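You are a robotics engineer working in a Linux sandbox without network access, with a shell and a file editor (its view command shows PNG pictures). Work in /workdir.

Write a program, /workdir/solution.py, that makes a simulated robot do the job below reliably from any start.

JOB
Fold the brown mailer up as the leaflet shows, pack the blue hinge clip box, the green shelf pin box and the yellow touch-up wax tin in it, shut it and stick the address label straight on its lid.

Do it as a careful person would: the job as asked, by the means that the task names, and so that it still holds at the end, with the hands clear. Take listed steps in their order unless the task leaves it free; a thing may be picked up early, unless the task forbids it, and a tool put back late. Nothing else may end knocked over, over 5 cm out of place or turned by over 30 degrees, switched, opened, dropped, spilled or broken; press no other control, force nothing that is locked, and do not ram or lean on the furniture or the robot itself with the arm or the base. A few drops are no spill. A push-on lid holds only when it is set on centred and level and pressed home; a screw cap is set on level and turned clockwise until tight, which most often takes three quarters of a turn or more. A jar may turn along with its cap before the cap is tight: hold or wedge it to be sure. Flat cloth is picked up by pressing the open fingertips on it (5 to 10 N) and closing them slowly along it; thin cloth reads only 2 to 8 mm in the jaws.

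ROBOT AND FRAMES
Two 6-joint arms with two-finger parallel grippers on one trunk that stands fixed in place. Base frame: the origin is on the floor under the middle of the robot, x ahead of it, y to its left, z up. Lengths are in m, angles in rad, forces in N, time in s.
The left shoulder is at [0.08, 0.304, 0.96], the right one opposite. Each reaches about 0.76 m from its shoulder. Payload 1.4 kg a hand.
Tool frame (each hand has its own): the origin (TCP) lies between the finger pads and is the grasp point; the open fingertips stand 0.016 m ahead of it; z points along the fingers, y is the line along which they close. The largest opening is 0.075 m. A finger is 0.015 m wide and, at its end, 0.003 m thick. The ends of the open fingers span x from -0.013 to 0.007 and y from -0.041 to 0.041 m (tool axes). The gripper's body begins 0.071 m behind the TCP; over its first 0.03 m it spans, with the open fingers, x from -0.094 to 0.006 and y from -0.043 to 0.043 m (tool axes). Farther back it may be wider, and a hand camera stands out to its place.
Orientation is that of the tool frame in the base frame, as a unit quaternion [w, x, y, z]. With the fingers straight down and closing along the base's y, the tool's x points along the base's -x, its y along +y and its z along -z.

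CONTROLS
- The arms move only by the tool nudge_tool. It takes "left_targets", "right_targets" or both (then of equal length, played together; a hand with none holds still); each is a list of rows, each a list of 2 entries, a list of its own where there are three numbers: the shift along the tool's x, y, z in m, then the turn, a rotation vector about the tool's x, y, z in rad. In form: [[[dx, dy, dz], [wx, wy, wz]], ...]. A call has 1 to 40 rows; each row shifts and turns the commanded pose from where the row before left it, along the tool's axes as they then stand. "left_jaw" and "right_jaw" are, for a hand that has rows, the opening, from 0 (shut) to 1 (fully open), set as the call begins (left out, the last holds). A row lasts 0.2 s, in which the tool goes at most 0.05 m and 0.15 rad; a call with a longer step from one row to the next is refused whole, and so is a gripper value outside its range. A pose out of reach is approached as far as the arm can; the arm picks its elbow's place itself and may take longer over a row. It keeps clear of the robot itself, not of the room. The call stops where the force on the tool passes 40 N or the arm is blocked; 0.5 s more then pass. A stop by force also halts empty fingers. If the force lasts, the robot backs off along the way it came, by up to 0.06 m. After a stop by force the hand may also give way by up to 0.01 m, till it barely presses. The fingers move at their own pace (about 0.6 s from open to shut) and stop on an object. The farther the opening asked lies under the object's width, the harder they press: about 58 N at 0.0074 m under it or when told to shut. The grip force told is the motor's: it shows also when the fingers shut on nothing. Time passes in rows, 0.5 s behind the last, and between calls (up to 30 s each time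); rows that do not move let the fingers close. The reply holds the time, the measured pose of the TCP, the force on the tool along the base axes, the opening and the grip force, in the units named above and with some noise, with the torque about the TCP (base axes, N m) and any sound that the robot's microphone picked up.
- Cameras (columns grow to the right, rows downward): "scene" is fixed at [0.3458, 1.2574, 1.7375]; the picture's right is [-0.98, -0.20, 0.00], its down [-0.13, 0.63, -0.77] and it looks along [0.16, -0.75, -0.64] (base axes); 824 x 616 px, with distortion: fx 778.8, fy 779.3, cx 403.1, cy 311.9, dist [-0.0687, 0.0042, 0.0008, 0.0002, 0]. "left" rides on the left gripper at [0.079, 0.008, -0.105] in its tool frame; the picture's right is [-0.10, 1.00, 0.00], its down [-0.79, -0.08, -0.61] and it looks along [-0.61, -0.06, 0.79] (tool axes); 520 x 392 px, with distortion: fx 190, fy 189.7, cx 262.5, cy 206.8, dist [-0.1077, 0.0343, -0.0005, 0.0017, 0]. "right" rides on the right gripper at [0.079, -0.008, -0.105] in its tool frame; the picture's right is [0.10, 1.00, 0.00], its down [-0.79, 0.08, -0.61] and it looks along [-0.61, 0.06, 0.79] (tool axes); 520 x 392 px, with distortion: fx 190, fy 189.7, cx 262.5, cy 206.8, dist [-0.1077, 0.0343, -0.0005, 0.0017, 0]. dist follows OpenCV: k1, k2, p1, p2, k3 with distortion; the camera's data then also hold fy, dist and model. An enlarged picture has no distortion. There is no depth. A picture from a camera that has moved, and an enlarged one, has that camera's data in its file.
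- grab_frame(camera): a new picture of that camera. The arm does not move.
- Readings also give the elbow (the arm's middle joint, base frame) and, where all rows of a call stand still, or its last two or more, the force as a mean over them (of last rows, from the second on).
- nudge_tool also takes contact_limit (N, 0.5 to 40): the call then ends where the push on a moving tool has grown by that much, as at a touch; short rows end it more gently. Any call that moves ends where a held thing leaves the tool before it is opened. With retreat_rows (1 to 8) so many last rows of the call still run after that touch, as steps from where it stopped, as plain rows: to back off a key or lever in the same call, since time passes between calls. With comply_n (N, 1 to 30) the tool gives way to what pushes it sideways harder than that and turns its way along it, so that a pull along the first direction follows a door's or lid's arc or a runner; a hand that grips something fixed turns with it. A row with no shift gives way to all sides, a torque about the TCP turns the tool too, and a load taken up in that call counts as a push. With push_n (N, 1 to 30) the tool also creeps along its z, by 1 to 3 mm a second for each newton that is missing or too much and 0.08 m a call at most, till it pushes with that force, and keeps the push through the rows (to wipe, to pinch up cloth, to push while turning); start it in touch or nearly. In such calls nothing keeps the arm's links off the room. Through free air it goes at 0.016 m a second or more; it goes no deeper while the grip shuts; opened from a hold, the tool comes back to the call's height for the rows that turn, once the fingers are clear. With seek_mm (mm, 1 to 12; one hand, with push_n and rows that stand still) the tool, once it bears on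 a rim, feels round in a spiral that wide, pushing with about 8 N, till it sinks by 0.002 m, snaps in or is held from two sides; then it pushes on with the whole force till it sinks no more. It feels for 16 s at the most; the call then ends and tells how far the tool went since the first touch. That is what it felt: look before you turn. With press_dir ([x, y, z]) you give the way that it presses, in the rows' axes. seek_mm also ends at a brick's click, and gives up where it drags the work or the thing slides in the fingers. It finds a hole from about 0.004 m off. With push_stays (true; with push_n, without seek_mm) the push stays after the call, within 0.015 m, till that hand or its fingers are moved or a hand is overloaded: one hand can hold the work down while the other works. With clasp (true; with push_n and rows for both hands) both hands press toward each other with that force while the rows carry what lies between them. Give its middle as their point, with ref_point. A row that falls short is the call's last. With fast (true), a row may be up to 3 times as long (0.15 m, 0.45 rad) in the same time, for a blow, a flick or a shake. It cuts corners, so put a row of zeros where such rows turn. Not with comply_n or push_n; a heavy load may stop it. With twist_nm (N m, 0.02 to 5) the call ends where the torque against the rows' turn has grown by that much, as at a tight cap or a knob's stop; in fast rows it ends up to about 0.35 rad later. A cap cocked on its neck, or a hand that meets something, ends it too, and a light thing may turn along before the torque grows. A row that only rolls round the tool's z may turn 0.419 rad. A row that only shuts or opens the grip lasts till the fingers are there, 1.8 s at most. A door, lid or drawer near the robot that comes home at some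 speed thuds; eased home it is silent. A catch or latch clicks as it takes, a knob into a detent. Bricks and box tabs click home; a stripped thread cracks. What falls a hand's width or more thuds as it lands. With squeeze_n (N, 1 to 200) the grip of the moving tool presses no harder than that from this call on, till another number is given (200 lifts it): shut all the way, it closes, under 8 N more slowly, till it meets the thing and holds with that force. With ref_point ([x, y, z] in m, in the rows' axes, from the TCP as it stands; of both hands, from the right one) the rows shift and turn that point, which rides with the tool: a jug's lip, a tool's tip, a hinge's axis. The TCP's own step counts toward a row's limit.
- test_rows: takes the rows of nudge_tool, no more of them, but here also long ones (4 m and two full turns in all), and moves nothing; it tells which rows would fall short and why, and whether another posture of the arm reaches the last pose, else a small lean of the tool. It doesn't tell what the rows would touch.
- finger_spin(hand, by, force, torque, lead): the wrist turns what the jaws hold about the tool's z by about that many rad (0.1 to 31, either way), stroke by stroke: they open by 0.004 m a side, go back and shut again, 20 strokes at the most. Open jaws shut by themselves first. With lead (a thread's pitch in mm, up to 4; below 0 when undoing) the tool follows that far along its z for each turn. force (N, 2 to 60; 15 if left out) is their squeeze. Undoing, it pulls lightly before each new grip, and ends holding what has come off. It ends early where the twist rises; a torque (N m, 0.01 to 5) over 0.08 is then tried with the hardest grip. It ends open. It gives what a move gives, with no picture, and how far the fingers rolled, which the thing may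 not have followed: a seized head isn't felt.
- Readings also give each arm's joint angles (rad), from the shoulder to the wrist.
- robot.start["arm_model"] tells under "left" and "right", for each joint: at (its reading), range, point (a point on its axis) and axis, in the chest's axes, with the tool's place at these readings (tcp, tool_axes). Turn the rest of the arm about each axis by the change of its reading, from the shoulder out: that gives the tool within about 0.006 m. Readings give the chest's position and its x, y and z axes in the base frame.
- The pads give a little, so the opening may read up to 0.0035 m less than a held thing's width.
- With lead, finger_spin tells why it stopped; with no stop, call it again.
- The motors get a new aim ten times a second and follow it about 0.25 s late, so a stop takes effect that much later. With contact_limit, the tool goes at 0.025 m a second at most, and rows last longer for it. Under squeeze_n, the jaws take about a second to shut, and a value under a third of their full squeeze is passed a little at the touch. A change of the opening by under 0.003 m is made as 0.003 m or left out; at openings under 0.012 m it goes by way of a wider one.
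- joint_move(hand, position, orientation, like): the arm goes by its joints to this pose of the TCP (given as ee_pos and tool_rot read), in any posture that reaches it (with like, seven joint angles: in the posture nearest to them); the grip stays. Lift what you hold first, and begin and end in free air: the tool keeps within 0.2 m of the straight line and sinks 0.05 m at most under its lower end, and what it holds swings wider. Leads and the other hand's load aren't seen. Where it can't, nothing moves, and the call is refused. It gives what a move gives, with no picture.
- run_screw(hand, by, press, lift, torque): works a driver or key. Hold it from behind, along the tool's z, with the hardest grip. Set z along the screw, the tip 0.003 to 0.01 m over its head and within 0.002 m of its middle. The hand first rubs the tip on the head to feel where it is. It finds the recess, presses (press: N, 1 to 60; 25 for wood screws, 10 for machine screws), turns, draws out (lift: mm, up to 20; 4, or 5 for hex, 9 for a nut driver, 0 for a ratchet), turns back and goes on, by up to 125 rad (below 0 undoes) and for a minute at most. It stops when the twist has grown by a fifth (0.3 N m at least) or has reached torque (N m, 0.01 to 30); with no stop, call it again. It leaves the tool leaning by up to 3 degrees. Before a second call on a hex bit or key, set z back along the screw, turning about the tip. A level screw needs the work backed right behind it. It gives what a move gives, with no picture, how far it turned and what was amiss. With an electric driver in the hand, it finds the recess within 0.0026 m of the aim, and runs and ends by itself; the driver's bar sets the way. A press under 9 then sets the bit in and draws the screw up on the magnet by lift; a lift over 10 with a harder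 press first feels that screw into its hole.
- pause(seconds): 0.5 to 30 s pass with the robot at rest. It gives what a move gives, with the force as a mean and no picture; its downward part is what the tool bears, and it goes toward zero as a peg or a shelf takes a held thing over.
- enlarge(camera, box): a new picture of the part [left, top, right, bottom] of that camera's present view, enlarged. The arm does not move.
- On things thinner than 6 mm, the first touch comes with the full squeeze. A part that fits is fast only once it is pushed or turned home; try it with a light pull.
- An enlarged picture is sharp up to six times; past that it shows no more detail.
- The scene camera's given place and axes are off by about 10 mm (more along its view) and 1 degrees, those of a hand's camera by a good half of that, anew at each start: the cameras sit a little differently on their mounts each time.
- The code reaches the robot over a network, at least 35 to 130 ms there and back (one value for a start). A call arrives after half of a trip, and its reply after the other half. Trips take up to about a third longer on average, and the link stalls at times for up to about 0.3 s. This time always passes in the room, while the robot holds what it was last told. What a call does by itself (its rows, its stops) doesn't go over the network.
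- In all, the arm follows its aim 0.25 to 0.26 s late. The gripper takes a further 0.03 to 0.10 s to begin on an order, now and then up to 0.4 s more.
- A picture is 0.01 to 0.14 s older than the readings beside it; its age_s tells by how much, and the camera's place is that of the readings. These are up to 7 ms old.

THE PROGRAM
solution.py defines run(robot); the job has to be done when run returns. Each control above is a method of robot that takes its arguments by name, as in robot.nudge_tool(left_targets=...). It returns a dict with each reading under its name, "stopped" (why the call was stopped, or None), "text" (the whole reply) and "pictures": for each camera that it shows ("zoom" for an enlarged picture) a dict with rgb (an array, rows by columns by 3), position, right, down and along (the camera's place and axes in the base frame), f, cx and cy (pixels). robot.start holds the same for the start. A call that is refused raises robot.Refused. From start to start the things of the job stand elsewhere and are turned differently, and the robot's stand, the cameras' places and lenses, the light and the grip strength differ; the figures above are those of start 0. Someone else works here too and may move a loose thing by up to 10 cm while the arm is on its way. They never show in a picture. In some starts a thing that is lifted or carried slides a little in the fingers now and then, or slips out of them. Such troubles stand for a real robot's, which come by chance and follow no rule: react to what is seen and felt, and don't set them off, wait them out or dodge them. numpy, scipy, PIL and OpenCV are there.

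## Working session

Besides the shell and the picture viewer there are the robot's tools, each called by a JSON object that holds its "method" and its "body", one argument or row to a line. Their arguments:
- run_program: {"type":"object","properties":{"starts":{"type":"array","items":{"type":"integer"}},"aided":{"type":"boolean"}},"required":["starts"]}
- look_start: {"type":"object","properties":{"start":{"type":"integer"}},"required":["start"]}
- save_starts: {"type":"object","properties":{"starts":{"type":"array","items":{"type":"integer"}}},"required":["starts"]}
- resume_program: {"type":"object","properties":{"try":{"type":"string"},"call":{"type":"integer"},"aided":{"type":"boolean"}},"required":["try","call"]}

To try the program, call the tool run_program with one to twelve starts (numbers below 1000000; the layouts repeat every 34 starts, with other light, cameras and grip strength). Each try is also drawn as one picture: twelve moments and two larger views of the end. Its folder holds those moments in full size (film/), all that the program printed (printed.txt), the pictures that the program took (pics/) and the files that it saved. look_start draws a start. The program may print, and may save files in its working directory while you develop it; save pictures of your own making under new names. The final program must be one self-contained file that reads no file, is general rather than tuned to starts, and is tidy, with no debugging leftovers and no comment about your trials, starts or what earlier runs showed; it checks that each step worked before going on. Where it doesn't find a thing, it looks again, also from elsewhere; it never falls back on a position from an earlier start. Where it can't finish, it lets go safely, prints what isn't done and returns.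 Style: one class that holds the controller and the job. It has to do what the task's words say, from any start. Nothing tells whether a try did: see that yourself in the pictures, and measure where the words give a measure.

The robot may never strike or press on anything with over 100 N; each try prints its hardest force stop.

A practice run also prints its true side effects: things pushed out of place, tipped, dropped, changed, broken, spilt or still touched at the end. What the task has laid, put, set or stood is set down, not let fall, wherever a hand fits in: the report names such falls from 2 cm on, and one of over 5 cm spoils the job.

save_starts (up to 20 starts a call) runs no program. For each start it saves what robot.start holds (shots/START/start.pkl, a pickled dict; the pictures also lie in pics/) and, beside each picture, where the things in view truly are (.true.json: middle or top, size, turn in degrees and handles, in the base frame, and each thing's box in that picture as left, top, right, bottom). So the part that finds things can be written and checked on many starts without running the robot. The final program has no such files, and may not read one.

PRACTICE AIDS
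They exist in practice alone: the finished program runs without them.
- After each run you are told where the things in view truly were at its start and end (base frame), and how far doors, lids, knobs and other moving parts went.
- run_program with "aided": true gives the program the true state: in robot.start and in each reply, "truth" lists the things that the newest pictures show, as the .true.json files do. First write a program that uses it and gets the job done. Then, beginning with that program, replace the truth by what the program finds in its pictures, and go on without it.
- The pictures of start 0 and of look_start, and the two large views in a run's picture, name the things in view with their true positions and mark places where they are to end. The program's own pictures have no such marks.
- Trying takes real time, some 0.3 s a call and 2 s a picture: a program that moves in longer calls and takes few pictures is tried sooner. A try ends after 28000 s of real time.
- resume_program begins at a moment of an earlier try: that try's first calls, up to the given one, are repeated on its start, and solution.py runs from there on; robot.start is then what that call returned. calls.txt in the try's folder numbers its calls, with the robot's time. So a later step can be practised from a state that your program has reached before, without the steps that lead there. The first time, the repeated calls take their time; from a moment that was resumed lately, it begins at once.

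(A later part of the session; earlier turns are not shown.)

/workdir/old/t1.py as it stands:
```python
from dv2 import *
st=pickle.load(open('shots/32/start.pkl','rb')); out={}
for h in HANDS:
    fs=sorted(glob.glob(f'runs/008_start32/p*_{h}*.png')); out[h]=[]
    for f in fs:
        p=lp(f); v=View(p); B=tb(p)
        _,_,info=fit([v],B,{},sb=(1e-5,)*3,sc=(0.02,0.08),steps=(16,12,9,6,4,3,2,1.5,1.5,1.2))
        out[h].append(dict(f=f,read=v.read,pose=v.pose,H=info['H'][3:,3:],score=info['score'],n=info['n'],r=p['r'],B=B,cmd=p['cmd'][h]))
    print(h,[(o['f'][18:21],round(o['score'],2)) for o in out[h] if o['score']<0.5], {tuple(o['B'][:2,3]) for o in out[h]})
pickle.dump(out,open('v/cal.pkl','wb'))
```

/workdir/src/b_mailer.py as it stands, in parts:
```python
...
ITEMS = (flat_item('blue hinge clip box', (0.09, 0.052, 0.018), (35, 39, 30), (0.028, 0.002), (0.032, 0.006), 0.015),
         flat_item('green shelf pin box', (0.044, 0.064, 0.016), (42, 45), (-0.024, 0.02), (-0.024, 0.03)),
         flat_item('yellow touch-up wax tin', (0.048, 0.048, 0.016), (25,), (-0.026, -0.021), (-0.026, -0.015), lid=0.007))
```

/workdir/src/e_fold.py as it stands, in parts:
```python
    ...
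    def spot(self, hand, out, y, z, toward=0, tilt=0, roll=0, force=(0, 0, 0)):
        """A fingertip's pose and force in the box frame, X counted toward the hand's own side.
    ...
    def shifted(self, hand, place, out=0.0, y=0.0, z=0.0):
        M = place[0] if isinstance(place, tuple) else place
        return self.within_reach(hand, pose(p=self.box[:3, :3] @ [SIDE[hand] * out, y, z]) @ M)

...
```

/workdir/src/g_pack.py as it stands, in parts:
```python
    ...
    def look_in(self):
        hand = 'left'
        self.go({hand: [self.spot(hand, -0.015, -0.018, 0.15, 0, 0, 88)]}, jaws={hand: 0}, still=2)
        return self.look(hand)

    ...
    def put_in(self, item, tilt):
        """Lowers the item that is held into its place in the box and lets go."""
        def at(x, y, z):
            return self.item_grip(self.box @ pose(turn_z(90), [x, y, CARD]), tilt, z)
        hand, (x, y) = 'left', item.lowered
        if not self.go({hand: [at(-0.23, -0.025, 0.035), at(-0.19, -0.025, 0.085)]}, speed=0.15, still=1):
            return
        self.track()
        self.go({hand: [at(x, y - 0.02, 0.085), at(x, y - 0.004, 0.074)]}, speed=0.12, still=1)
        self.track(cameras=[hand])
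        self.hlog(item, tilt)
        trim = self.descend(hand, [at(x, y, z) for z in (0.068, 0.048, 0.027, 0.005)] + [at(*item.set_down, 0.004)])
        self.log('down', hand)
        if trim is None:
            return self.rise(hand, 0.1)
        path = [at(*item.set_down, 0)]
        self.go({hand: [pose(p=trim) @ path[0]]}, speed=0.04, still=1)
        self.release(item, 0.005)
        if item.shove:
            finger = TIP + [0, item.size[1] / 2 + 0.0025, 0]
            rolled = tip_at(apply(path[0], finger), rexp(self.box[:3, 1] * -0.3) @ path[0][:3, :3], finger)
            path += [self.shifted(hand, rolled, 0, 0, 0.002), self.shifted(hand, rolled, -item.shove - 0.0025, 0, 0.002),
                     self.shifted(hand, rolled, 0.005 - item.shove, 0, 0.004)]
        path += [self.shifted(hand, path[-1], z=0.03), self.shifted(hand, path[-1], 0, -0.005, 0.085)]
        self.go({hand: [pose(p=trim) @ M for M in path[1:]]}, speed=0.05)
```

```bash
cd /workdir; cat src/c_vision.py
```

```text
# ---------------------------------------------------------------- pictures

def make_view(picture):
    """A picture with its camera, its log brightness and colours, and where it shows the dark hands."""
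    rgb = picture['rgb']
    told = pose(nearest_rotation(np.column_stack([picture[k] for k in ('right', 'down', 'along')])),
                picture['position'])
    log = np.log(cv2.GaussianBlur(rgb.astype(np.float32), (0, 0), 0.7) + 4)
    bright = log.mean(2)
    brown = cv2.GaussianBlur(log[..., 0] - 0.5 * log[..., 1] - 0.5 * log[..., 2], (0, 0), 0.7)
    level, block = np.percentile(bright, 75), np.ones((7, 7), np.uint8)
    dark = ((bright < level - 0.85) & (brown < np.percentile(brown, 75) - 0.08)) | (bright < level - 1.3)
    dark = cv2.dilate(cv2.morphologyEx(np.uint8(dark), cv2.MORPH_OPEN, block), block)
    return SimpleNamespace(
        rgb=rgb, told=told, prior=told, pose=told, size=np.array(rgb.shape[1::-1]),
        focal=np.array([picture['f'], picture.get('fy', picture['f'])]), centre=np.array([picture['cx'], picture['cy']]),
        dist=np.array(picture.get('dist', np.zeros(5)), float), layers=np.dstack([bright, brown, np.float32(dark)]),
        red=log[..., 0] - log[..., 1], green=log[..., 1] - log[..., 2])


def project(view, points):
    d = (np.asarray(points, float) - view.pose[:3, 3]) @ view.pose[:3, :3]
    depth = np.maximum(d[..., 2], 1e-3)
    x, y = d[..., 0] / depth, d[..., 1] / depth
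    k1, k2, p1, p2, _ = view.dist
    r2 = np.minimum(x * x + y * y, 6)
    g = 1 + k1 * r2 + k2 * r2 * r2
    return np.stack([x * g + 2 * p1 * x * y + p2 * (r2 + 2 * x * x),
                     y * g + p1 * (r2 + 2 * y * y) + 2 * p2 * x * y], -1) * view.focal + view.centre


def in_picture(view, uv, margin=4):
    return ((uv > margin) & (uv < view.size - 1 - margin)).all(-1)


def sample(image, uv, fill=1):
    flat = np.clip(uv, -1e4, 1e4).astype(np.float32).reshape(uv.shape[0], -1, 2)
    out = cv2.remap(image, flat[..., 0], flat[..., 1], cv2.INTER_LINEAR, borderValue=(fill,) * 4)
    return out.reshape(uv.shape[:-1] + image.shape[2:])


def level_grid(x_range, y_range, z, cell):
    """Points of a level plane, rows along x and columns along y."""
    x, y = np.meshgrid(np.arange(*x_range, cell), np.arange(*y_range, cell), indexing='ij')
    return np.dstack([x, y, np.full_like(x, z)])


def blank_candidates(view, count=10, cell=0.005):
    """Poses at which the flat blank's outline lies best on the steps from bench colour to card colour."""
    grid = level_grid((-0.05, 0.95), (-0.55, 0.65), BENCH, cell)
    layers = sample(view.layers, project(view, grid))
    seen = np.float32(layers[..., 2] < 0.05)
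    weight = cv2.GaussianBlur(seen, (0, 0), 1.2)
    brown = cv2.GaussianBlur(layers[..., 1] * seen, (0, 0), 1.2) / (weight + 1e-3)
    slope = np.dstack(np.gradient(brown)) * (weight > 0.6)[..., None]
    slope = cv2.GaussianBlur(slope / np.hypot(np.linalg.norm(slope, axis=2), 0.008)[..., None], (0, 0), 1.2)
    cut = RIMS.kind == CUT
    middle, outward = (RIMS.a + RIMS.b)[cut] / 2, RIMS.outward[cut]
    spectra = [np.fft.rfft2(slope[..., i]) for i in range(2)]
    headings, scores = np.arange(-180, 180, 5), []
    for heading in headings:
        R = turn_z(heading)[:2, :2]
        stamp = np.zeros(slope.shape)
        np.add.at(stamp, tuple((np.round(middle @ R.T / cell).astype(int) % slope.shape[:2]).T), -outward @ R.T)
        scores.append(np.fft.irfft2(sum(spectra[i] * np.conj(np.fft.rfft2(stamp[..., i])) for i in range(2)),
                                    slope.shape[:2]))
    scores = np.array(scores)
    scores[:, (np.abs(grid[..., 0] - 0.43) > 0.27) | (np.abs(grid[..., 1] - 0.06) > 0.36)] = -np.inf
    found = []
    for _ in range(count):
        k, i, j = np.unravel_index(scores.argmax(), scores.shape)
        found.append(on_bench(*grid[i, j, :2], headings[k]))
        scores[np.abs(wrap(headings - headings[k])) < 8, max(i - 3, 0):i + 4, max(j - 3, 0):j + 4] = -np.inf
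    return found


def visible_rims(view, frames):
    """The rim pieces that the view shows: index, ends, kind and on which side alone card lies, if on one."""
    eye, M = view.pose[:3, 3], frames[RIMS.panel]
    to_eye = np.einsum('nji,nj->ni', M[:, :3, :3], eye - M[:, :3, 3])
    to_eye -= np.c_[(RIMS.a + RIMS.b) / 2, np.full(len(M), CARD / 2)]
    from_above, facing = to_eye[:, 2] > 0, (to_eye[:, :2] * RIMS.outward).sum(1) > 0
    bent = (M[:, :3, 2] * frames[RIMS.beyond][:, :3, 2]).sum(1) < np.cos(np.radians(12))
    kind = np.where((RIMS.kind == CREASE) & bent, FOLD, RIMS.kind)
    steep = np.abs(to_eye[:, 2]) / np.linalg.norm(to_eye, axis=1)
    kind = np.where((kind == CUT) & ((to_eye[:, :2] * RIMS.outward).sum(1) > 2 * np.abs(to_eye[:, 2])), FLUTES, kind)
    height = np.where(kind == FLUTES, CARD / 2, np.where(from_above ^ (facing & (kind == CUT)), CARD, 0))
    a, b = (np.einsum('nij,nj->ni', M[:, :3, :3], np.c_[end, height]) + M[:, :3, 3] for end in (RIMS.a, RIMS.b))
    middle = (a + b) / 2
    k = np.nonzero(in_picture(view, project(view, a)) & in_picture(view, project(view, b))
                   & ((middle - eye) @ view.pose[:3, 2] > 0.03) & ((kind != CREASE) | (RIMS.beyond < RIMS.panel))
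                   & ((steep > 0.06) | (kind == FLUTES)))[0]
    k = k[~behind_card(middle[k], eye, frames)]
    ray = middle[k] - eye
    aside = np.cross(b[k] - a[k], ray)
    aside *= (0.018 * np.linalg.norm(ray, axis=1) / np.linalg.norm(aside, axis=1))[:, None]
    card = behind_card(eye + 3 * np.r_[ray + aside, ray - aside], eye, frames).reshape(2, -1).astype(int)
    return k, a[k], b[k], kind[k], card[0] - card[1]


def edge_strength(view, a, b, kind, side, reach):
    """How much each line across a rim piece looks like that rim, pixel by pixel, and whether it is in the clear."""
    ua, ub = project(view, a), project(view, b)
    length = np.linalg.norm(ub - ua, axis=1)
    normal = (ub - ua)[:, ::-1] * [1, -1] / np.maximum(length, 1e-6)[:, None]
    uv = (ua[:, None, None] + (ub - ua)[:, None, None] * np.linspace(0.1, 0.9, 5)[:, None, None]
          + normal[:, None, None] * np.arange(-reach - 3, reach + 4)[:, None])
    bright, brown, dark = np.moveaxis(sample(view.layers, uv).mean(1), 2, 0)
    step = np.abs(bright[:, 4:-2] - bright[:, 2:-4])
    colour = (brown[:, 4:-2] - brown[:, 2:-4]) * side[:, None]
    groove = (bright[:, 6:] + bright[:, :-6]) / 2 - (bright[:, 2:-4] + bright[:, 3:-3] + bright[:, 4:-2]) / 3

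    def level(x):
        return np.maximum(x, 0) / (1 + np.maximum(x, 0))
    kind = kind[:, None]
    strength = np.select([kind == FLUTES, side[:, None] != 0, (kind == CREASE) | (kind == SLIT)],
                         [level(groove / 0.07), 0.6 * level(colour / 0.02) + 0.4 * level(step / 0.08), level(groove / 0.03)],
                         level(step / 0.06))
    return strength, dark[:, 3:-3] < 0.1, normal, np.clip(length / 6, 0.2, 1.5)


def fit_mailer(views, box, angles, free=None, box_slack=(0.01, 0.05), camera_slack=(0.002, 0.006),
               widths=(12, 9, 6, 4, 3, 2, 1.5, 1.5)):
    """Moves the box, the free creases (name: slack in degrees) and the cameras till the rims lie on the edges seen."""
    free, angles = free or {}, dict(angles)
    first = 3 + len(free)
    slack = np.r_[box_slack[0], box_slack, np.radians(list(free.values())),
                  np.tile(np.repeat(camera_slack, 3), len(views))]
    moved = np.zeros(len(slack))
    result = SimpleNamespace(box=box, angles=angles, score=0, count=0, poses=[v.prior for v in views])
    for view in views:
        view.pose = view.prior
    for width in widths:
        local, reach, parts = panel_frames(angles), int(2.5 * width + 2), []
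        frames = np.array([box @ local[n] for n in NAMES])
        for i, view in enumerate(views):
            k, a, b, kind, side = visible_rims(view, frames)
            if len(k) < 3:
                continue
            strength, clear, normal, weight = edge_strength(view, a, b, kind, side, reach)
            P = (a + b) / 2
            G = np.stack([((project(view, P + e) - project(view, P)) * normal).sum(1) for e in np.eye(3) * 1e-4], 1) * 1e4
            J = np.zeros((len(k), len(slack)))
            J[:, :2], J[:, 2] = G[:, :2], np.cross(P - box[:3, 3], G)[:, 2]
            for c, name in enumerate(free):
                M, panel = box @ local[name], PANELS[name]
                lever = np.cross(P - apply(M, [*panel.point, CARD / 2]), G)
                J[:, 3 + c] = CARRIES[name][RIMS.panel[k]] * (lever @ M[:3, :3] @ [*panel.axis, 0])
            J[:, first + 6 * i:first + 6 * i + 6] = -np.c_[G, np.cross(P - view.pose[:3, 3], G)]
            parts.append((J, strength ** 2 * clear, weight, clear[:, reach], k))
        if not parts:
            return result
        J, strength, weight, clear, k = (np.concatenate(x) for x in zip(*parts))
        offsets, step = np.arange(-reach, reach + 1), np.zeros(len(slack))
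        for _ in range(6):
            near = np.exp(-0.5 * ((offsets - (J @ step)[:, None]) / width) ** 2)
            mass = (strength * near).sum(1)
            target = (strength * near * offsets).sum(1) / (mass + 1e-9)
            w = weight * mass / (mass + 0.03 * near.sum(1) + 0.1) / (width ** 2 + 1) / 2
            information = J.T @ (w[:, None] * J) + np.diag(slack ** -2.0)
            step = np.linalg.solve(information, J.T @ (w * target) - moved / slack ** 2)
        moved += step
        box = pose(rexp(UP * step[2]) @ box[:3, :3], box[:3, 3] + [*step[:2], 0])
        for c, name in enumerate(free):
            angles[name] = angles.get(name, 0) + np.degrees(step[3 + c])
        for view, c in zip(views, step[first:].reshape(-1, 6)):
            view.pose = pose(rexp(c[3:]) @ view.pose[:3, :3], view.pose[:3, 3] + c[:3])
    hit = np.sqrt((strength * (np.abs(offsets - (J @ step)[:, None]) < 1.6)).max(1))
    weight = weight * clear
    result.box, result.poses, result.covariance = box, [v.pose for v in views], np.linalg.inv(information)
    result.score, result.count = (hit * weight).sum() / (weight.sum() + 5), weight.sum()
    result.hit, result.weight, result.panel = hit, weight, RIMS.panel[k]
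    return result


def evidence(fit):
    return (fit.score - 0.3) * fit.count


def scan_crease(views, box, angles, name, span, step=2.5):
    """The angles within the span at which the rims that this crease carries lie best on edges, best first."""
    tried = np.arange(span[0], span[1] + 1, step)
    support = np.zeros(len(tried))
    for i, angle in enumerate(tried):
        local = panel_frames({**angles, name: angle})
        frames = np.array([box @ local[n] for n in NAMES])
        for view in views:
            _, a, b, kind, side = visible_rims(view, frames)
            if len(a):
                strength, clear, _, weight = edge_strength(view, a, b, kind, side, 2)
                support[i] += (((strength * clear).max(1) - 0.33) * weight * clear[:, 2]).sum()
    padded = np.r_[-np.inf, support, -np.inf]
    peaks = np.nonzero((support >= padded[:-2]) & (support >= padded[2:]))[0]
    return tried[peaks[np.argsort(-support[peaks])]]


def measure_mailer(views, box, angles, spans, slack=(0.008, 0.06)):
    """The box's pose and the angles of the creases named, each of which may lie anywhere in its span."""
    free = {name: 12 for name in spans}
    best = fit_mailer(views, box, angles, free, slack)
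    for name, span in [*spans.items()] * min(len(spans), 2):
        for view, placed in zip(views, best.poses):
            view.pose = placed
        fits = [fit_mailer(views, best.box, {**best.angles, name: angle}, free, slack, widths=(2, 1.5, 1.5))
                for angle in scan_crease(views, best.box, best.angles, name, span)[:2]]
        best = max([best] + fits, key=evidence)
    return best


def locate_blank(view):
    """The flat blank anywhere in a view whose camera is known only roughly."""
    fits = [fit_mailer([view], box, {}, box_slack=(0.03, 0.15), camera_slack=(0.012, 0.05),
                       widths=(9, 7, 5, 4, 3, 2, 1.5, 1.5)) for box in blank_candidates(view)]
    return max(fits, key=evidence)


def climb(score, start, steps, rounds):
    """A pattern search for the highest score, with steps that are halved in each round."""
    x, best = np.array(start, float), score(start)
    for scale in 0.5 ** np.arange(rounds):
        for _ in range(12):
            tried = [x + way * scale * step for step in np.diag(steps) for way in (1, -1)]
            scores = [score(t) for t in tried]
            if max(scores) <= best:
                break
            x, best = tried[int(np.argmax(scores))], max(scores)
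    return x, best


def along_outline(corners, step):
    """Evenly spread points on the convex outline of plane points, and the outward normals there."""
    a = cv2.convexHull(np.float32(corners))[:, 0]
    d = np.roll(a, -1, 0) - a
    length = np.linalg.norm(d, axis=1)
    ends = np.cumsum(length)
    at = (np.arange(step) + 0.5) / step * ends[-1]
    k = np.searchsorted(ends, at)
    way = d[k] / length[k, None]
    return a[k] + way * (at - ends[k] + length[k])[:, None], way[:, ::-1] * [1, -1]


def colour_share(view, colour):
    """From 0 to 1, how much each pixel has of an item's colour."""
    r, g = view.red, view.green
    value = {'blue': np.minimum(-r - g, -2 * r), 'green': np.minimum(-2 * r, g - r),
             'yellow': np.minimum(g - 1.5 * r, g + 2 * r - 0.3)}[colour]
    return np.clip((value - 0.12) / 0.4, 0, 1)


def item_layers(view, item):
    """The share of the item's colour, and where something dark may hide the item."""
    share = colour_share(view, item.colour)
    return np.dstack([share, view.layers[..., 2] * (cv2.dilate(share, np.ones((9, 9))) < 0.5)])


def item_contrast(view, layers, item, place, reach):
    """How well the item's outline at this place parts its colour from the rest, within so many pixels."""
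    points, normals = along_outline(project(view, apply(place, item.corners)), 72)
    across = sample(layers, points[:, None] + normals[:, None] * reach * np.array([-1, -0.4, 0.4, 1])[:, None])
    clear = across[..., 1].max(1) < 0.3
    return ((across[..., 0] @ [0.5, 0.5, -0.5, -0.5]) * clear).sum() / (clear.sum() + 0.35 * (~clear).sum())


def locate_item(view, item, near=None, floor=BENCH):
    """Where the item's outline lies best on its colour: its pose, the score and its size in pixels."""
    layers = item_layers(view, item)
    span = ((0.1, 0.8), (-0.45, 0.8)) if near is None else [(c - 0.13, c + 0.13) for c in near[:2]]
    grid = level_grid(*span, floor + 0.8 * item.size[2], 0.004)
    seen = sample(layers, project(view, grid), 0)[..., 0] * ((grid - view.pose[:3, 3]) @ view.pose[:3, 2] > 0.03)
    blobs = cv2.GaussianBlur(np.float32(seen), (0, 0), 4) - 0.8 * cv2.GaussianBlur(np.float32(seen), (0, 0), 12)

    def placed(x):
        return pose(turn_z(x[2]), [x[0], x[1], floor])

    def contrast(reach):
        return lambda x: item_contrast(view, layers, item, placed(x), reach)

    found = SimpleNamespace(pose=None, score=0, pixels=0)
    for _ in range(3):
        i, j = np.unravel_index(blobs.argmax(), blobs.shape)
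        if blobs[i, j] < 0.08:
            break
        blobs[max(i - 12, 0):i + 13, max(j - 12, 0):j + 13] = 0
        pixels = item.size[1] * view.focal[0] / np.linalg.norm(grid[i, j] - view.pose[:3, 3])
        x, _ = max((climb(contrast(pixels / 5), [*grid[i, j, :2], heading], (0.006, 0.006, 12), 2)
                    for heading in ((0,) if item.round else (0, 45, 90, 135))), key=lambda result: result[1])
        x, score = climb(contrast(max(3, pixels / 12)), x, (0.002, 0.002, 4), 4)
        if score > found.score:
            found = SimpleNamespace(pose=placed(x), score=score, pixels=pixels)
    return found


def locate_held(view, item, expected):
    """The pose of an item in the fingers, which may have slid and tipped from the one expected, and the score."""
    layers, ray = item_layers(view, item), unit(apply(inverse(expected), view.pose[:3, 3]))
    ways = np.array([ray, [0, 1, 0], np.cross(ray, [0, 1, 0])])

    def placed(x):
        return expected @ pose(rexp([0, np.radians(x[3]), 0]), x[:3] @ ways)
    x = np.zeros(4)
    for reach in (20, 9, 4):
        x, score = climb(lambda x: item_contrast(view, layers, item, placed(x), reach), x,
                         reach * np.array([0.0005, 0.0002, 0.0003, 0.5]), 3)
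    return SimpleNamespace(pose=placed(x), score=score)


def locate_label(view, z=FEEDER[2] + BENCH):
    """Where the bright label lies on the feeder's dark top: its pose, the score and its size in pixels."""
    cell, bright, warmth = 0.004, view.layers[..., 0], view.red + view.green
    grid = level_grid((0.15, 0.85), (-0.6, 0.1), z, cell)
    level, uv = np.percentile(bright, 75), project(view, grid)
    uv[(grid - view.pose[:3, 3]) @ view.pose[:3, 2] < 0.03] = -9
    white = np.clip(bright - level + 0.6, 0, 0.7) / 0.7 * np.clip((np.percentile(warmth, 80) - warmth - 0.05) / 0.15, 0, 1)
    white = cv2.morphologyEx(sample(np.float32(white), uv, 0), cv2.MORPH_CLOSE, np.ones((3, 3)))
    dark = sample(np.float32(np.clip((level - 0.2 - bright) / 0.45, 0, 1)), uv, 0.5)

    def least(plan, heading, spots, size):
        smooth = cv2.blur(plan, (size, size))
        shifts = np.array(spots) @ turn_z(heading)[:2, :2].T / cell
        return np.min([np.roll(smooth, -np.round(shift).astype(int), (0, 1)) for shift in shifts], 0)

    headings = np.arange(-180, 180, 6)
    inside = [(x, y) for x in (-0.018, 0.018) for y in (-0.025, 0, 0.028)]
    around = [(x, y) for x in (-0.044, 0.044) for y in (0.003, 0.03, 0.06, 0.085)] + [(0, 0.055), (0, 0.085)]
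    scores = np.array([least(white, h, inside, 5) * least(dark, h, around, 3) for h in headings])
    k, i, j = np.unravel_index(scores.argmax(), scores.shape)
    points, normals = along_outline([(sx * LABEL[0] / 2, sy * LABEL[1] / 2) for sx in (-1, 1) for sy in (-1, 1)], 140)
    on_top = points[:, 1] > -0.006
    pixels = LABEL[0] * view.focal[0] / np.linalg.norm(grid[i, j] - view.pose[:3, 3])

    def placed(x):
        return pose(turn_z(x[2]), [x[0], x[1], z])

    def contrast(x, reach):
        across = points[on_top, None] + normals[on_top, None] * reach * np.array([-1, -0.4, 0.4, 1])[:, None]
        levels = sample(bright, project(view, apply(placed(x), np.pad(across, ((0, 0), (0, 0), (0, 1))))))
        return (np.exp(levels - 5.5) @ [0.5, 0.5, -0.5, -0.5]).mean()

    x, _ = climb(lambda x: contrast(x, 0.008), [*grid[i, j, :2], headings[k]], (0.003, 0.003, 4), 2)
    x, score = climb(lambda x: contrast(x, max(0.003, 2 * LABEL[0] / pixels)), x, (0.001, 0.001, 2), 4)
    return SimpleNamespace(pose=placed(x), score=scores.max() * (score > 0.2), pixels=pixels)


def bench_map(views, box):
    """For each cell of PLAN, whether one of the views shows the bench's wood or card there."""
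    near = np.linalg.norm(PLAN - box[:3, 3] - [0.1, 0, 0], axis=2) < 0.35
    wood = np.zeros(near.shape, bool)
    for view in views:
        uv = project(view, PLAN)
        clear = (sample(view.layers, uv)[..., 2] < 0.05) & ((PLAN - view.pose[:3, 3]) @ view.pose[:3, 2] > 0.03)
        warmth = sample(view.red + view.green, uv)
        if (clear & near).sum() > 200:
            wood |= clear & (warmth > np.median(warmth[clear & near]) - 0.17)
    return wood


PLAN = level_grid((0.1, 0.85), (-0.55, 0.8), BENCH, 0.01)
```

```bash
cd /workdir; cat e1.py; echo ------; cat e2.py; echo -----; cat t1.py; echo -----; cat dry.py; echo ----; cat fp.py; echo
```

```text
def run(robot):
    d=make(robot); d.slide(on_bench(0.44,-0.02,-88)); d.go({'right':[d.spot('right',0.2,-0.03,0.18,20,22,30)]})
    for it in ITEMS: d.search_item(it); d.ilog(it)
    for it,tilts,a in zip(ITEMS,((35,30,40),(35,30,40),(18,22)),((0.033,0.033,0.005,90),(-0.028,-0.005,0.005,90),(-0.055,-0.048,0.0,0))):
        tilt=d.pick_up(it,tilts); print('tilt',tilt)
        if tilt is None: return
        d.put_in(it,tilt,*a)
        if d.carrying: return
        v=d.look_in(); fit=fit_mailer([v],d.box,d.angles); d.box=fit.box; print('fit',round(fit.score,2),d.state())
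        for i2 in ITEMS[:ITEMS.index(it)+1]:
            f=locate_item(v,i2,d.box[:3,3],BENCH+CARD)
            if f.pose is not None: d.places[i2.name]=f.pose; print('score',round(f.score,2),fm(apply(inverse(d.box),f.pose[:3,3])*1e3),end=' '); d.ilog(i2)
    d.checkpoint('packed')
------
def run(robot):
    d=make(robot)
    d.hold_side('right'); d.fold_wing('left',6); d.go({'left':[d.lookout('left')]},still=1); d.peek('left')
    d.let_go('right',[d.backed('right',0.06),d.lookout('right')]); d.track()
    d.hold_side('left'); d.fold_wing('right',6); d.go({'right':[d.lookout('right')]},still=1); d.peek('right'); d.angles.update({k:d.now(k) for k in ('lid','left wing','right wing')}); d.track(cameras=['right'])
    h='right'; d.go({h:[d.spot(h,0.1,-0.03,0.24,45,35,50)]}); d.fold_tuck(h); d.go({'right':[d.lookout('right')]},still=1); d.peek('right')
    d.let_go('left',[d.backed('left',0.06),d.spot('left',0.25,-0.01,0.16,20,22,30)]); d.peek('left')
    d.angles.update({k:d.now(k) for k in ('lid','tuck flap')}); d.track()
    d.checkpoint('flaps')
    d.go({h:[d.spot(h,0.1,-0.03,0.24,45,35,50)]}); d.close_lid(h); d.go({'right':[d.lookout('right')]},still=1); d.peek('right'); d.shot((0,0,0.1),0.2); d.wait(10); d.peek('right')
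-----
exec(open('/workdir/dry.py').read())
Dry.lab=Dry.ilog=Dry.hlog=lambda *a:None
def descend(s,h,aims): s.go({h:aims}); return np.zeros(3)
Dry.descend=descend
A={f'{h} {k}':v for h in HANDS for k,v in (('outer wall',90),('wall top',81),('inner wall',99),('front ear',90),('back ear',90))}
A.update({'front wall':89,'back wall':89})
for b in ((0.44,-0.02,-88),(0.44,0.1,-88),(0.44,-0.02,-70)):
  D=Dry(*b,A,quiet=True,thr=0.012); print(b)
  D.put('right',D.spot('right',0.2,-0.03,0.18,20,22,30))
  for it in ITEMS:
    D.put('left',D.item_grip(on_bench(0.45,0.45,20),it.tilts[0],0.03),it.size[1]/OPENING); print(it.name)
    D.put_in(it,it.tilts[0])
  D.look_in()
-----
exec(open('/workdir/clr.py').read().split("if __name__")[0])
def wrist(m,q):
    F,J,P=forward(m,q); o=[]
    for i,r,a,b in((4,0.032,0,0.05),(3,0.035,-0.036,0.036)):
        R=axes(J[3:,i],[0.3,0.2,0.9]); o+=[P[i]+R@[r*np.cos(t),r*np.sin(t),z] for t in np.linspace(0,6.28,20) for z in np.linspace(a,b,6)]
    return np.array(o)
class Dry(MailerJob):
    def __init__(s,x=0.40,y=0.0,h=-90,angles=None,thr=0.004,quiet=False):
        st=pickle.load(open('/workdir/shots/32/start.pkl','rb')); s.rec={h:[] for h in HANDS}; s.ready=False
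        super().__init__(types.SimpleNamespace(start=st)); s.box=on_bench(x,y,h); s.angles.update(angles or {}); s.thr=thr; s.n=0; s.ready=True; s.quiet=quiet; s.angle_fn=None; s.extra=[]
    def true_pose(s,h): return s.arms[h].aim if s.ready else s.read_pose(h)
    def felt(s,h): return s.arms[h].force[:3]
    def call(s,*a,**k): return None
    def anchor(s,h): pass
    def log(s,*a): pass
    def look(s,h): pass
    def shot(s,*a,**k): pass
    def track(s,*a,**k): return types.SimpleNamespace(score=0.6)
    def settle(s,*a,**k): return 0
    def put(s,h,M,jaw=None):
        M=M[0] if isinstance(M,tuple) else M; a=s.arms[h]; a.q=solve_joints(a.model,M,a.model.at)[0]; a.aim=a.sent=M; a.force=np.zeros(6)
        if jaw is not None: a.jaw=jaw
    def command_for(s,hand,aim,force):
        M=super().command_for(hand,aim,force); s.rec[hand].append((aim,force,s.arms[hand].q.copy(),M)); return M
    def send(s,commands,jaws,options):
        s.n+=1
        for h in jaws: s.arms[h].jaw=jaws[h]
        rows=len(commands); commands=commands[-1]
        for h,c in commands.items(): s.arms[h].sent=c
        n=max(len(r) for r in s.rec.values()); W={}; 
        def note(k,v): W[k]=min(W.get(k,9),v)
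        for i in range(n):
            ang=dict(s.angles); M={h:(s.rec[h][i][0] if s.rec[h] else s.arms[h].aim) for h in HANDS}
            if s.angle_fn: ang.update(s.angle_fn({h:apply(inverse(s.box)@M[h],TIP) for h in HANDS}))
            fr=panel_frames(ang); C={h:cloud(inverse(s.box)@M[h],s.arms[h].jaw) for h in HANDS}
            for h in HANDS:
                C[h]['wrist']=apply(inverse(s.box),wrist(s.arms[h].model,s.rec[h][i][2] if s.rec[h] else s.arms[h].q))
                for k,P in C[h].items():
                    k=k[:3]
                    if s.rec[h] and k!='tip': note(f'{h[0]}{k}-bench',P[:,2].min()-0.003)
                    if P[:,2].min()>0.26: continue
                    for nme,hull in zip(NAMES,HULLS):
                        if abs(fr[nme][2,2])<0.9999 or fr[nme][2,3]>0.002: note(f'{h[0]}{k}-{SH(nme)}',panel_dist(P,fr[nme],hull))
                if s.rec[h]:
                    aim,F,q,Mc=s.rec[h][i]; m=s.arms[h].model; e=gap(forward(m,q)[0],aim)
                    if e[0]>0.002 or e[1]>0.02: note(f'{h[0]}IK',-max(e[0],e[1]*0.1))
                    qc,_=solve_joints(m,Mc,q); Wc=forward(m,qc)[2]; mg=np.minimum(qc-m.limits[:,0],m.limits[:,1]-qc)
                    if mg.min()<0.06: note(f'{h[0]}lim{mg.argmin()}',mg.min()*0.057)
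                    for k,p,r in(('w3',Wc[3],0.098),('w4',Wc[4],0.104),('cam',apply(Mc,[0.087,0,-0.118]),0.06),('palm',apply(Mc,[-0.09,0,-0.08]),0.1)):
                        note(f'{h[0]}BODY{k}',np.hypot(max(p[0]-0.12,0),max(p[2]-0.836,0))-r-0.01)
            A,B=(np.vstack(list(C[h].values()))[::2] for h in HANDS); note('HANDS',cKDTree(A).query(B)[0].min()-0.008)
            A,B=(np.vstack(list(cloud(s.rec[h][i][3] if s.rec[h] else s.arms[h].sent,s.arms[h].jaw).values()))[::2] for h in HANDS); note('CMD',cKDTree(A).query(B)[0].min()-0.016)
        o=' '.join(f'{k}:{v*1e3:.0f}' for k,v in W.items() if v<s.thr)
        if o or not s.quiet: print(f'{s.n:2d} rows{rows} '+' '.join(f"{h[0]}{fm(apply(inverse(s.box)@s.arms[h].aim,TIP)*1e3)}" for h in commands),o)
        s.rec={h:[] for h in HANDS}; return True
----
exec(open('/workdir/dry.py').read())
class FP(Dry):
    cloud=__name__=="__main__" and "fp.py" in __import__("sys").argv[0]
    def __init__(s,*a,**k):
        super().__init__(*a,**k); s.pts=[]; s.reading=dict(s.reading); s.bad={}
    def lab(s,*a): pass
    def now(s,n): return 70
    def send(s,commands,jaws,options):
        for h in jaws: s.arms[h].jaw=jaws[h]
        for h in HANDS:
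            for aim,F,q,Mc in s.rec[h]:
                if s.cloud: P=np.vstack(list(cloud(inverse(s.box)@aim,s.arms[h].jaw).values())); s.pts.append(P[P[:,2]<0.1][::3])
                m=s.arms[h].model; e=gap(forward(m,q)[0],aim); qc,_=solve_joints(m,Mc,q); Wc=forward(m,qc)[2]; mg=np.minimum(qc-m.limits[:,0],m.limits[:,1]-qc)
                def note(k,v): s.bad[h[0]+k]=min(s.bad.get(h[0]+k,9),v)
                if e[0]>0.002 or e[1]>0.02: note('IK',-max(e[0],e[1]*0.1))
                if mg.min()<0.03: note(f'lim{mg.argmin()}',(mg.min()-0.03)*0.057)
                for k,p,r in(('w3',Wc[3],0.098),('w4',Wc[4],0.104),('cam',apply(Mc,[0.087,0,-0.118]),0.06),('palm',apply(Mc,[-0.09,0,-0.08]),0.1)):
                    v=np.hypot(max(p[0]-0.12,0),max(p[2]-0.836,0))-r
                    if v<0.005: note('B'+k,v)
        for h,c in commands[-1].items(): s.arms[h].sent=c
        s.rec={h:[] for h in HANDS}; return True
    def within_reach(s,h,aim):
        M=super().within_reach(h,aim); t=np.degrees(gap(M,aim)[1])
        if t>3 and apply(inverse(s.box)@aim,TIP)[2]<0.075: s.bad[h[0]+'lean']=min(s.bad.get(h[0]+'lean',0),-t/1e3)
        return M
def home(D):
    for h in HANDS: D.put(h,D.lookout(h))
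def wall(w):
    def f(D):
        D.lift_ear(w); D.hold_down('right',*WALL_HOLDS[w]); D.angles[w]=0; D.raise_wall(w,f'left {w.split()[0]} ear'); (D.push_back_wall if w=='back wall' else D.push_front_wall)()
    return f
def ears(h):
    def f(D):
        D.hold_down(OTHER[h],0.045,0,(10,23,88)); D.squeeze_ear(h,'back',6); D.go({h:[D.lookout(h)]}); D.squeeze_ear(h,'front',6)
    return f
def side(h):
    def f(D):
        D.hold_down(OTHER[h],0.015,-0.01,(60,29,0)); D.lift_side(h); D.raise_side(h); D.roll_side(h)
    return f
def shut(D):
    D.angles.update({'front wall':89,'back wall':89})
    D.hold_side('right'); D.fold_wing('left',6); D.go({'left':[D.lookout('left')]}); D.let_go('right',[D.backed('right',0.06),D.lookout('right')])
    D.hold_side('left'); D.fold_wing('right',6); h='right'; D.go({h:[D.lookout(h),D.spot(h,0.1,-0.03,0.24,45,35,50)]}); D.fold_tuck(h); D.go({'right':[D.lookout('right')]})
    D.let_go('left',[D.backed('left',0.06),D.spot('left',0.25,-0.01,0.16,20,22,30)]); D.go({h:[D.spot(h,0.1,-0.03,0.24,45,35,50)]}); D.close_lid(h)
OPS=dict(back=wall('back wall'),front=wall('front wall'),lears=ears('left'),rears=ears('right'),lside=side('left'),rside=side('right'),shut=shut)
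def do(op,x,y,h):
    D=FP(x,y,h); home(D); OPS[op](D); return D
if __name__=='__main__':
  for op in OPS:
    D=do(op,0.41,0.05,-87); P=np.vstack(D.pts); print(op,' '.join(f'{k}:{v*1e3:.0f}' for k,v in D.bad.items()))
    for z in (0.028,0.09):
        Q=P[P[:,2]<z]; o=''
        for y in np.arange(-0.24,0.2,0.04):
            k=(Q[:,1]>=y)&(Q[:,1]<y+0.04)
            if k.any(): o+=f' {y*100:.0f}:[{Q[k,0].min()*100:.0f},{Q[k,0].max()*100:.0f}]'
        print('   ',z,o)
```

```bash
cd /workdir; python3 - <<'E'
import re
s=open('src/b_mailer.py').read()
s=s.replace("(42, 45), (-0.024, 0.02), (-0.024, 0.03))","(46, 43), (-0.024, 0.018), (-0.024, 0.027))")
open('src/b_mailer.py','w').write(s)
s=open('src/g_pack.py').read()
s=s.replace("self.spot(hand, -0.015, -0.018, 0.15, 0, 0, 88)","self.spot(hand, -0.015, -0.03, 0.15, 0, 0, 88)")
s=s.replace("path += [self.shifted(hand, path[-1], z=0.03), self.shifted(hand, path[-1], 0, -0.005, 0.085)]","path += [self.shifted(hand, path[-1], 0, -0.004, 0.03), self.shifted(hand, path[-1], 0, -0.012, 0.085)]")
open('src/g_pack.py','w').write(s)
E
python3 t1.py; head -30 clr.py
```

```text
(0.44, -0.02, -88)
blue hinge clip box
 3 rows5 l[32 10 13] lfin-lid:7 lfin-rfe:10 lfin-rwt:7 lfin-riw:7 lfin-rw:8
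 4 rows2 l[32 10 9] lfin-lid:7 lfin-rfe:10 lfin-rwt:7 lfin-riw:7 lfin-rw:8
 5 rows4 l[32 10 9] lfin-lid:7 lfin-rfe:8 lfin-row:11 lfin-rwt:4 lfin-riw:4 lfin-rw:7
 6 rows16 l[41 -2 107] ltip-riw:11 lfin-lid:7 lfin-rwt:7 lfin-riw:7
green shelf pin box
 9 rows5 l[-24 32 14] lfin-lid:5 lfin-lwt:9 lfin-liw:9 lfin-lw:8
10 rows2 l[-24 32 10] lfin-bench:11 lfin-lid:5 lfin-lwt:9 lfin-liw:9 lfin-lw:8
11 rows4 l[-24 32 10] lfin-bench:11 lfin-lid:5 lfin-lfe:10 lfin-lwt:6 lfin-liw:6 lfin-lw:6
12 rows10 l[-24 20 95] lfin-lid:7 lfin-lfe:10 lfin-lwt:6 lfin-liw:6 lfin-lw:7
yellow touch-up wax tin
15 rows5 l[-26 -12 13] lfin-fw:7 lfin-lid:12
16 rows2 l[-26 -12 9] lfin-fw:10 lfin-lid:12
17 rows4 l[-26 -12 9] lfin-fw:10 lfin-lid:12
(0.44, 0.1, -88)
blue hinge clip box
 3 rows5 l[32 10 13] lfin-lid:7 lfin-rfe:10 lfin-rwt:7 lfin-riw:7 lfin-rw:8
 4 rows2 l[32 10 9] lfin-lid:7 lfin-rfe:10 lfin-rwt:7 lfin-riw:7 lfin-rw:8
 5 rows4 l[32 10 9] lfin-lid:7 lfin-rfe:8 lfin-row:11 lfin-rwt:4 lfin-riw:4 lfin-rw:7
 6 rows16 l[41 -2 107] ltip-riw:11 lfin-lid:7 lfin-rwt:7 lfin-riw:7
green shelf pin box
 9 rows5 l[-24 32 14] lfin-lid:5 lfin-lwt:9 lfin-liw:9 lfin-lw:8
10 rows2 l[-24 32 10] lfin-bench:11 lfin-lid:5 lfin-lwt:9 lfin-liw:9 lfin-lw:8
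11 rows4 l[-24 32 10] lfin-bench:11 lfin-lid:5 lfin-lfe:10 lfin-lwt:6 lfin-liw:6 lfin-lw:6
12 rows10 l[-24 20 95] lfin-lid:7 lfin-lfe:10 lfin-lwt:6 lfin-liw:6 lfin-lw:7
yellow touch-up wax tin
15 rows5 l[-26 -12 13] lfin-fw:7 lfin-lid:12
16 rows2 l[-26 -12 9] lfin-fw:10 lfin-lid:12
17 rows4 l[-26 -12 9] lfin-fw:10 lfin-lid:12
19 rows14 l[15 -30 150] lpal-tf:6 CMD:12
(0.44, -0.02, -70)
blue hinge clip box
 3 rows5 l[32 10 13] lfin-lid:7 lfin-rfe:10 lfin-rwt:7 lfin-riw:7 lfin-rw:8
 4 rows2 l[32 10 9] lfin-lid:7 lfin-rfe:10 lfin-rwt:7 lfin-riw:7 lfin-rw:8
 5 rows4 l[32 10 9] lfin-lid:7 lfin-rfe:8 lfin-row:11 lfin-rwt:4 lfin-riw:4 lfin-rw:7
 6 rows16 l[41 -2 107] ltip-riw:11 lfin-lid:7 lfin-rwt:7 lfin-riw:7
green shelf pin box
 7 rows14 l[-190 -20 95] lBODYcam:5
 9 rows5 l[-24 32 14] lfin-lid:5 lfin-lwt:9 lfin-liw:9 lfin-lw:8
10 rows2 l[-24 32 10] lfin-bench:11 lfin-lid:5 lfin-lwt:9 lfin-liw:9 lfin-lw:8
11 rows4 l[-24 32 10] lfin-bench:11 lfin-lid:5 lfin-lfe:10 lfin-lwt:6 lfin-liw:6 lfin-lw:6
12 rows10 l[-24 20 95] lfin-lid:7 lfin-lfe:10 lfin-lwt:6 lfin-liw:6 lfin-lw:7
yellow touch-up wax tin
15 rows5 l[-26 -12 13] lfin-fw:7 lfin-lid:12
16 rows2 l[-26 -12 9] lfin-fw:10 lfin-lid:12
17 rows4 l[-26 -12 9] lfin-fw:10 lfin-lid:12
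# offline clearance / reach checker
import glob,pickle,types
for _f in sorted(glob.glob('/workdir/src/[a-x]_*.py')): pass
exec(''.join(open(f).read() for f in sorted(glob.glob('/workdir/src/[a-x]_*.py'))))
np.set_printoptions(precision=3,suppress=True,linewidth=200)
from scipy.spatial import cKDTree
def fm(v,n=0): return '['+' '.join(f'{x:.{n}f}' for x in v)+']'
def job(x=0.40,y=0.0,h=-90):
    st=pickle.load(open('/workdir/shots/32/start.pkl','rb'))
    j=MailerJob(types.SimpleNamespace(start=st)); j.box=on_bench(x,y,h); return j
def _box(x0,x1,y0,y1,z0,z1,s=0.004):
    g=np.stack(np.meshgrid(*[np.linspace(a,b,max(2,int((b-a)/s)+1)) for a,b in((x0,x1),(y0,y1),(z0,z1))],indexing='ij'),-1)
    m=np.ones(g.shape[:3],bool); m[1:-1,1:-1,1:-1]=False; return g[m]
def _finger():
    P=[]
    for z in np.arange(0.016,-0.06,-0.002):
        x0=np.interp(-z,[-0.014,0.028,0.04,0.045],[-0.007,-0.05,-0.07,-0.092]); t=np.interp(-z,[-0.016,0.01,0.02,0.04],[0.0025,0.007,0.013,0.025])
        for x in np.linspace(x0,0.006,max(4,int((0.006-x0)/0.003))):
            for y in np.linspace(0,t,2+int(t/0.004)): P.append((x,y,z))
    return np.array(P)
FING=_finger(); a=np.linspace(0,6.28,36)
PARTS=dict(palm=_box(-0.094,0.007,-0.045,0.045,-0.1,-0.06),motor=np.array([(-0.044+0.03*np.cos(t),0.03*np.sin(t),z) for t in a for z in np.arange(-0.22,-0.1,0.005)]),
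           cam=np.r_[_box(0.074,0.1,-0.02,0.02,-0.131,-0.1),_box(0.0,0.08,-0.012,0.012,-0.135,-0.12)])
def cloud(M,jaw):
    w=jaw*0.0375; F=FING+[0,w,0]; tip=F[:,2]>0.002
    c=dict(tipP=F[tip],tipM=F[tip]*[1,-1,1],finP=F[~tip],finM=F[~tip]*[1,-1,1],**PARTS); return {k:apply(M,v) for k,v in c.items()}
def panel_dist(P,fr,hull):
    p=apply(inverse(fr),P); d=np.roll(hull,-1,0)-hull; d/=np.linalg.norm(d,axis=1)[:,None]
    out=np.maximum(0,-(d[:,0]*(p[:,None,1]-hull[:,1])-d[:,1]*(p[:,None,0]-hull[:,0])).min(1))
    return np.hypot(out,p[:,2]-CARD/2).min()-CARD/2
```

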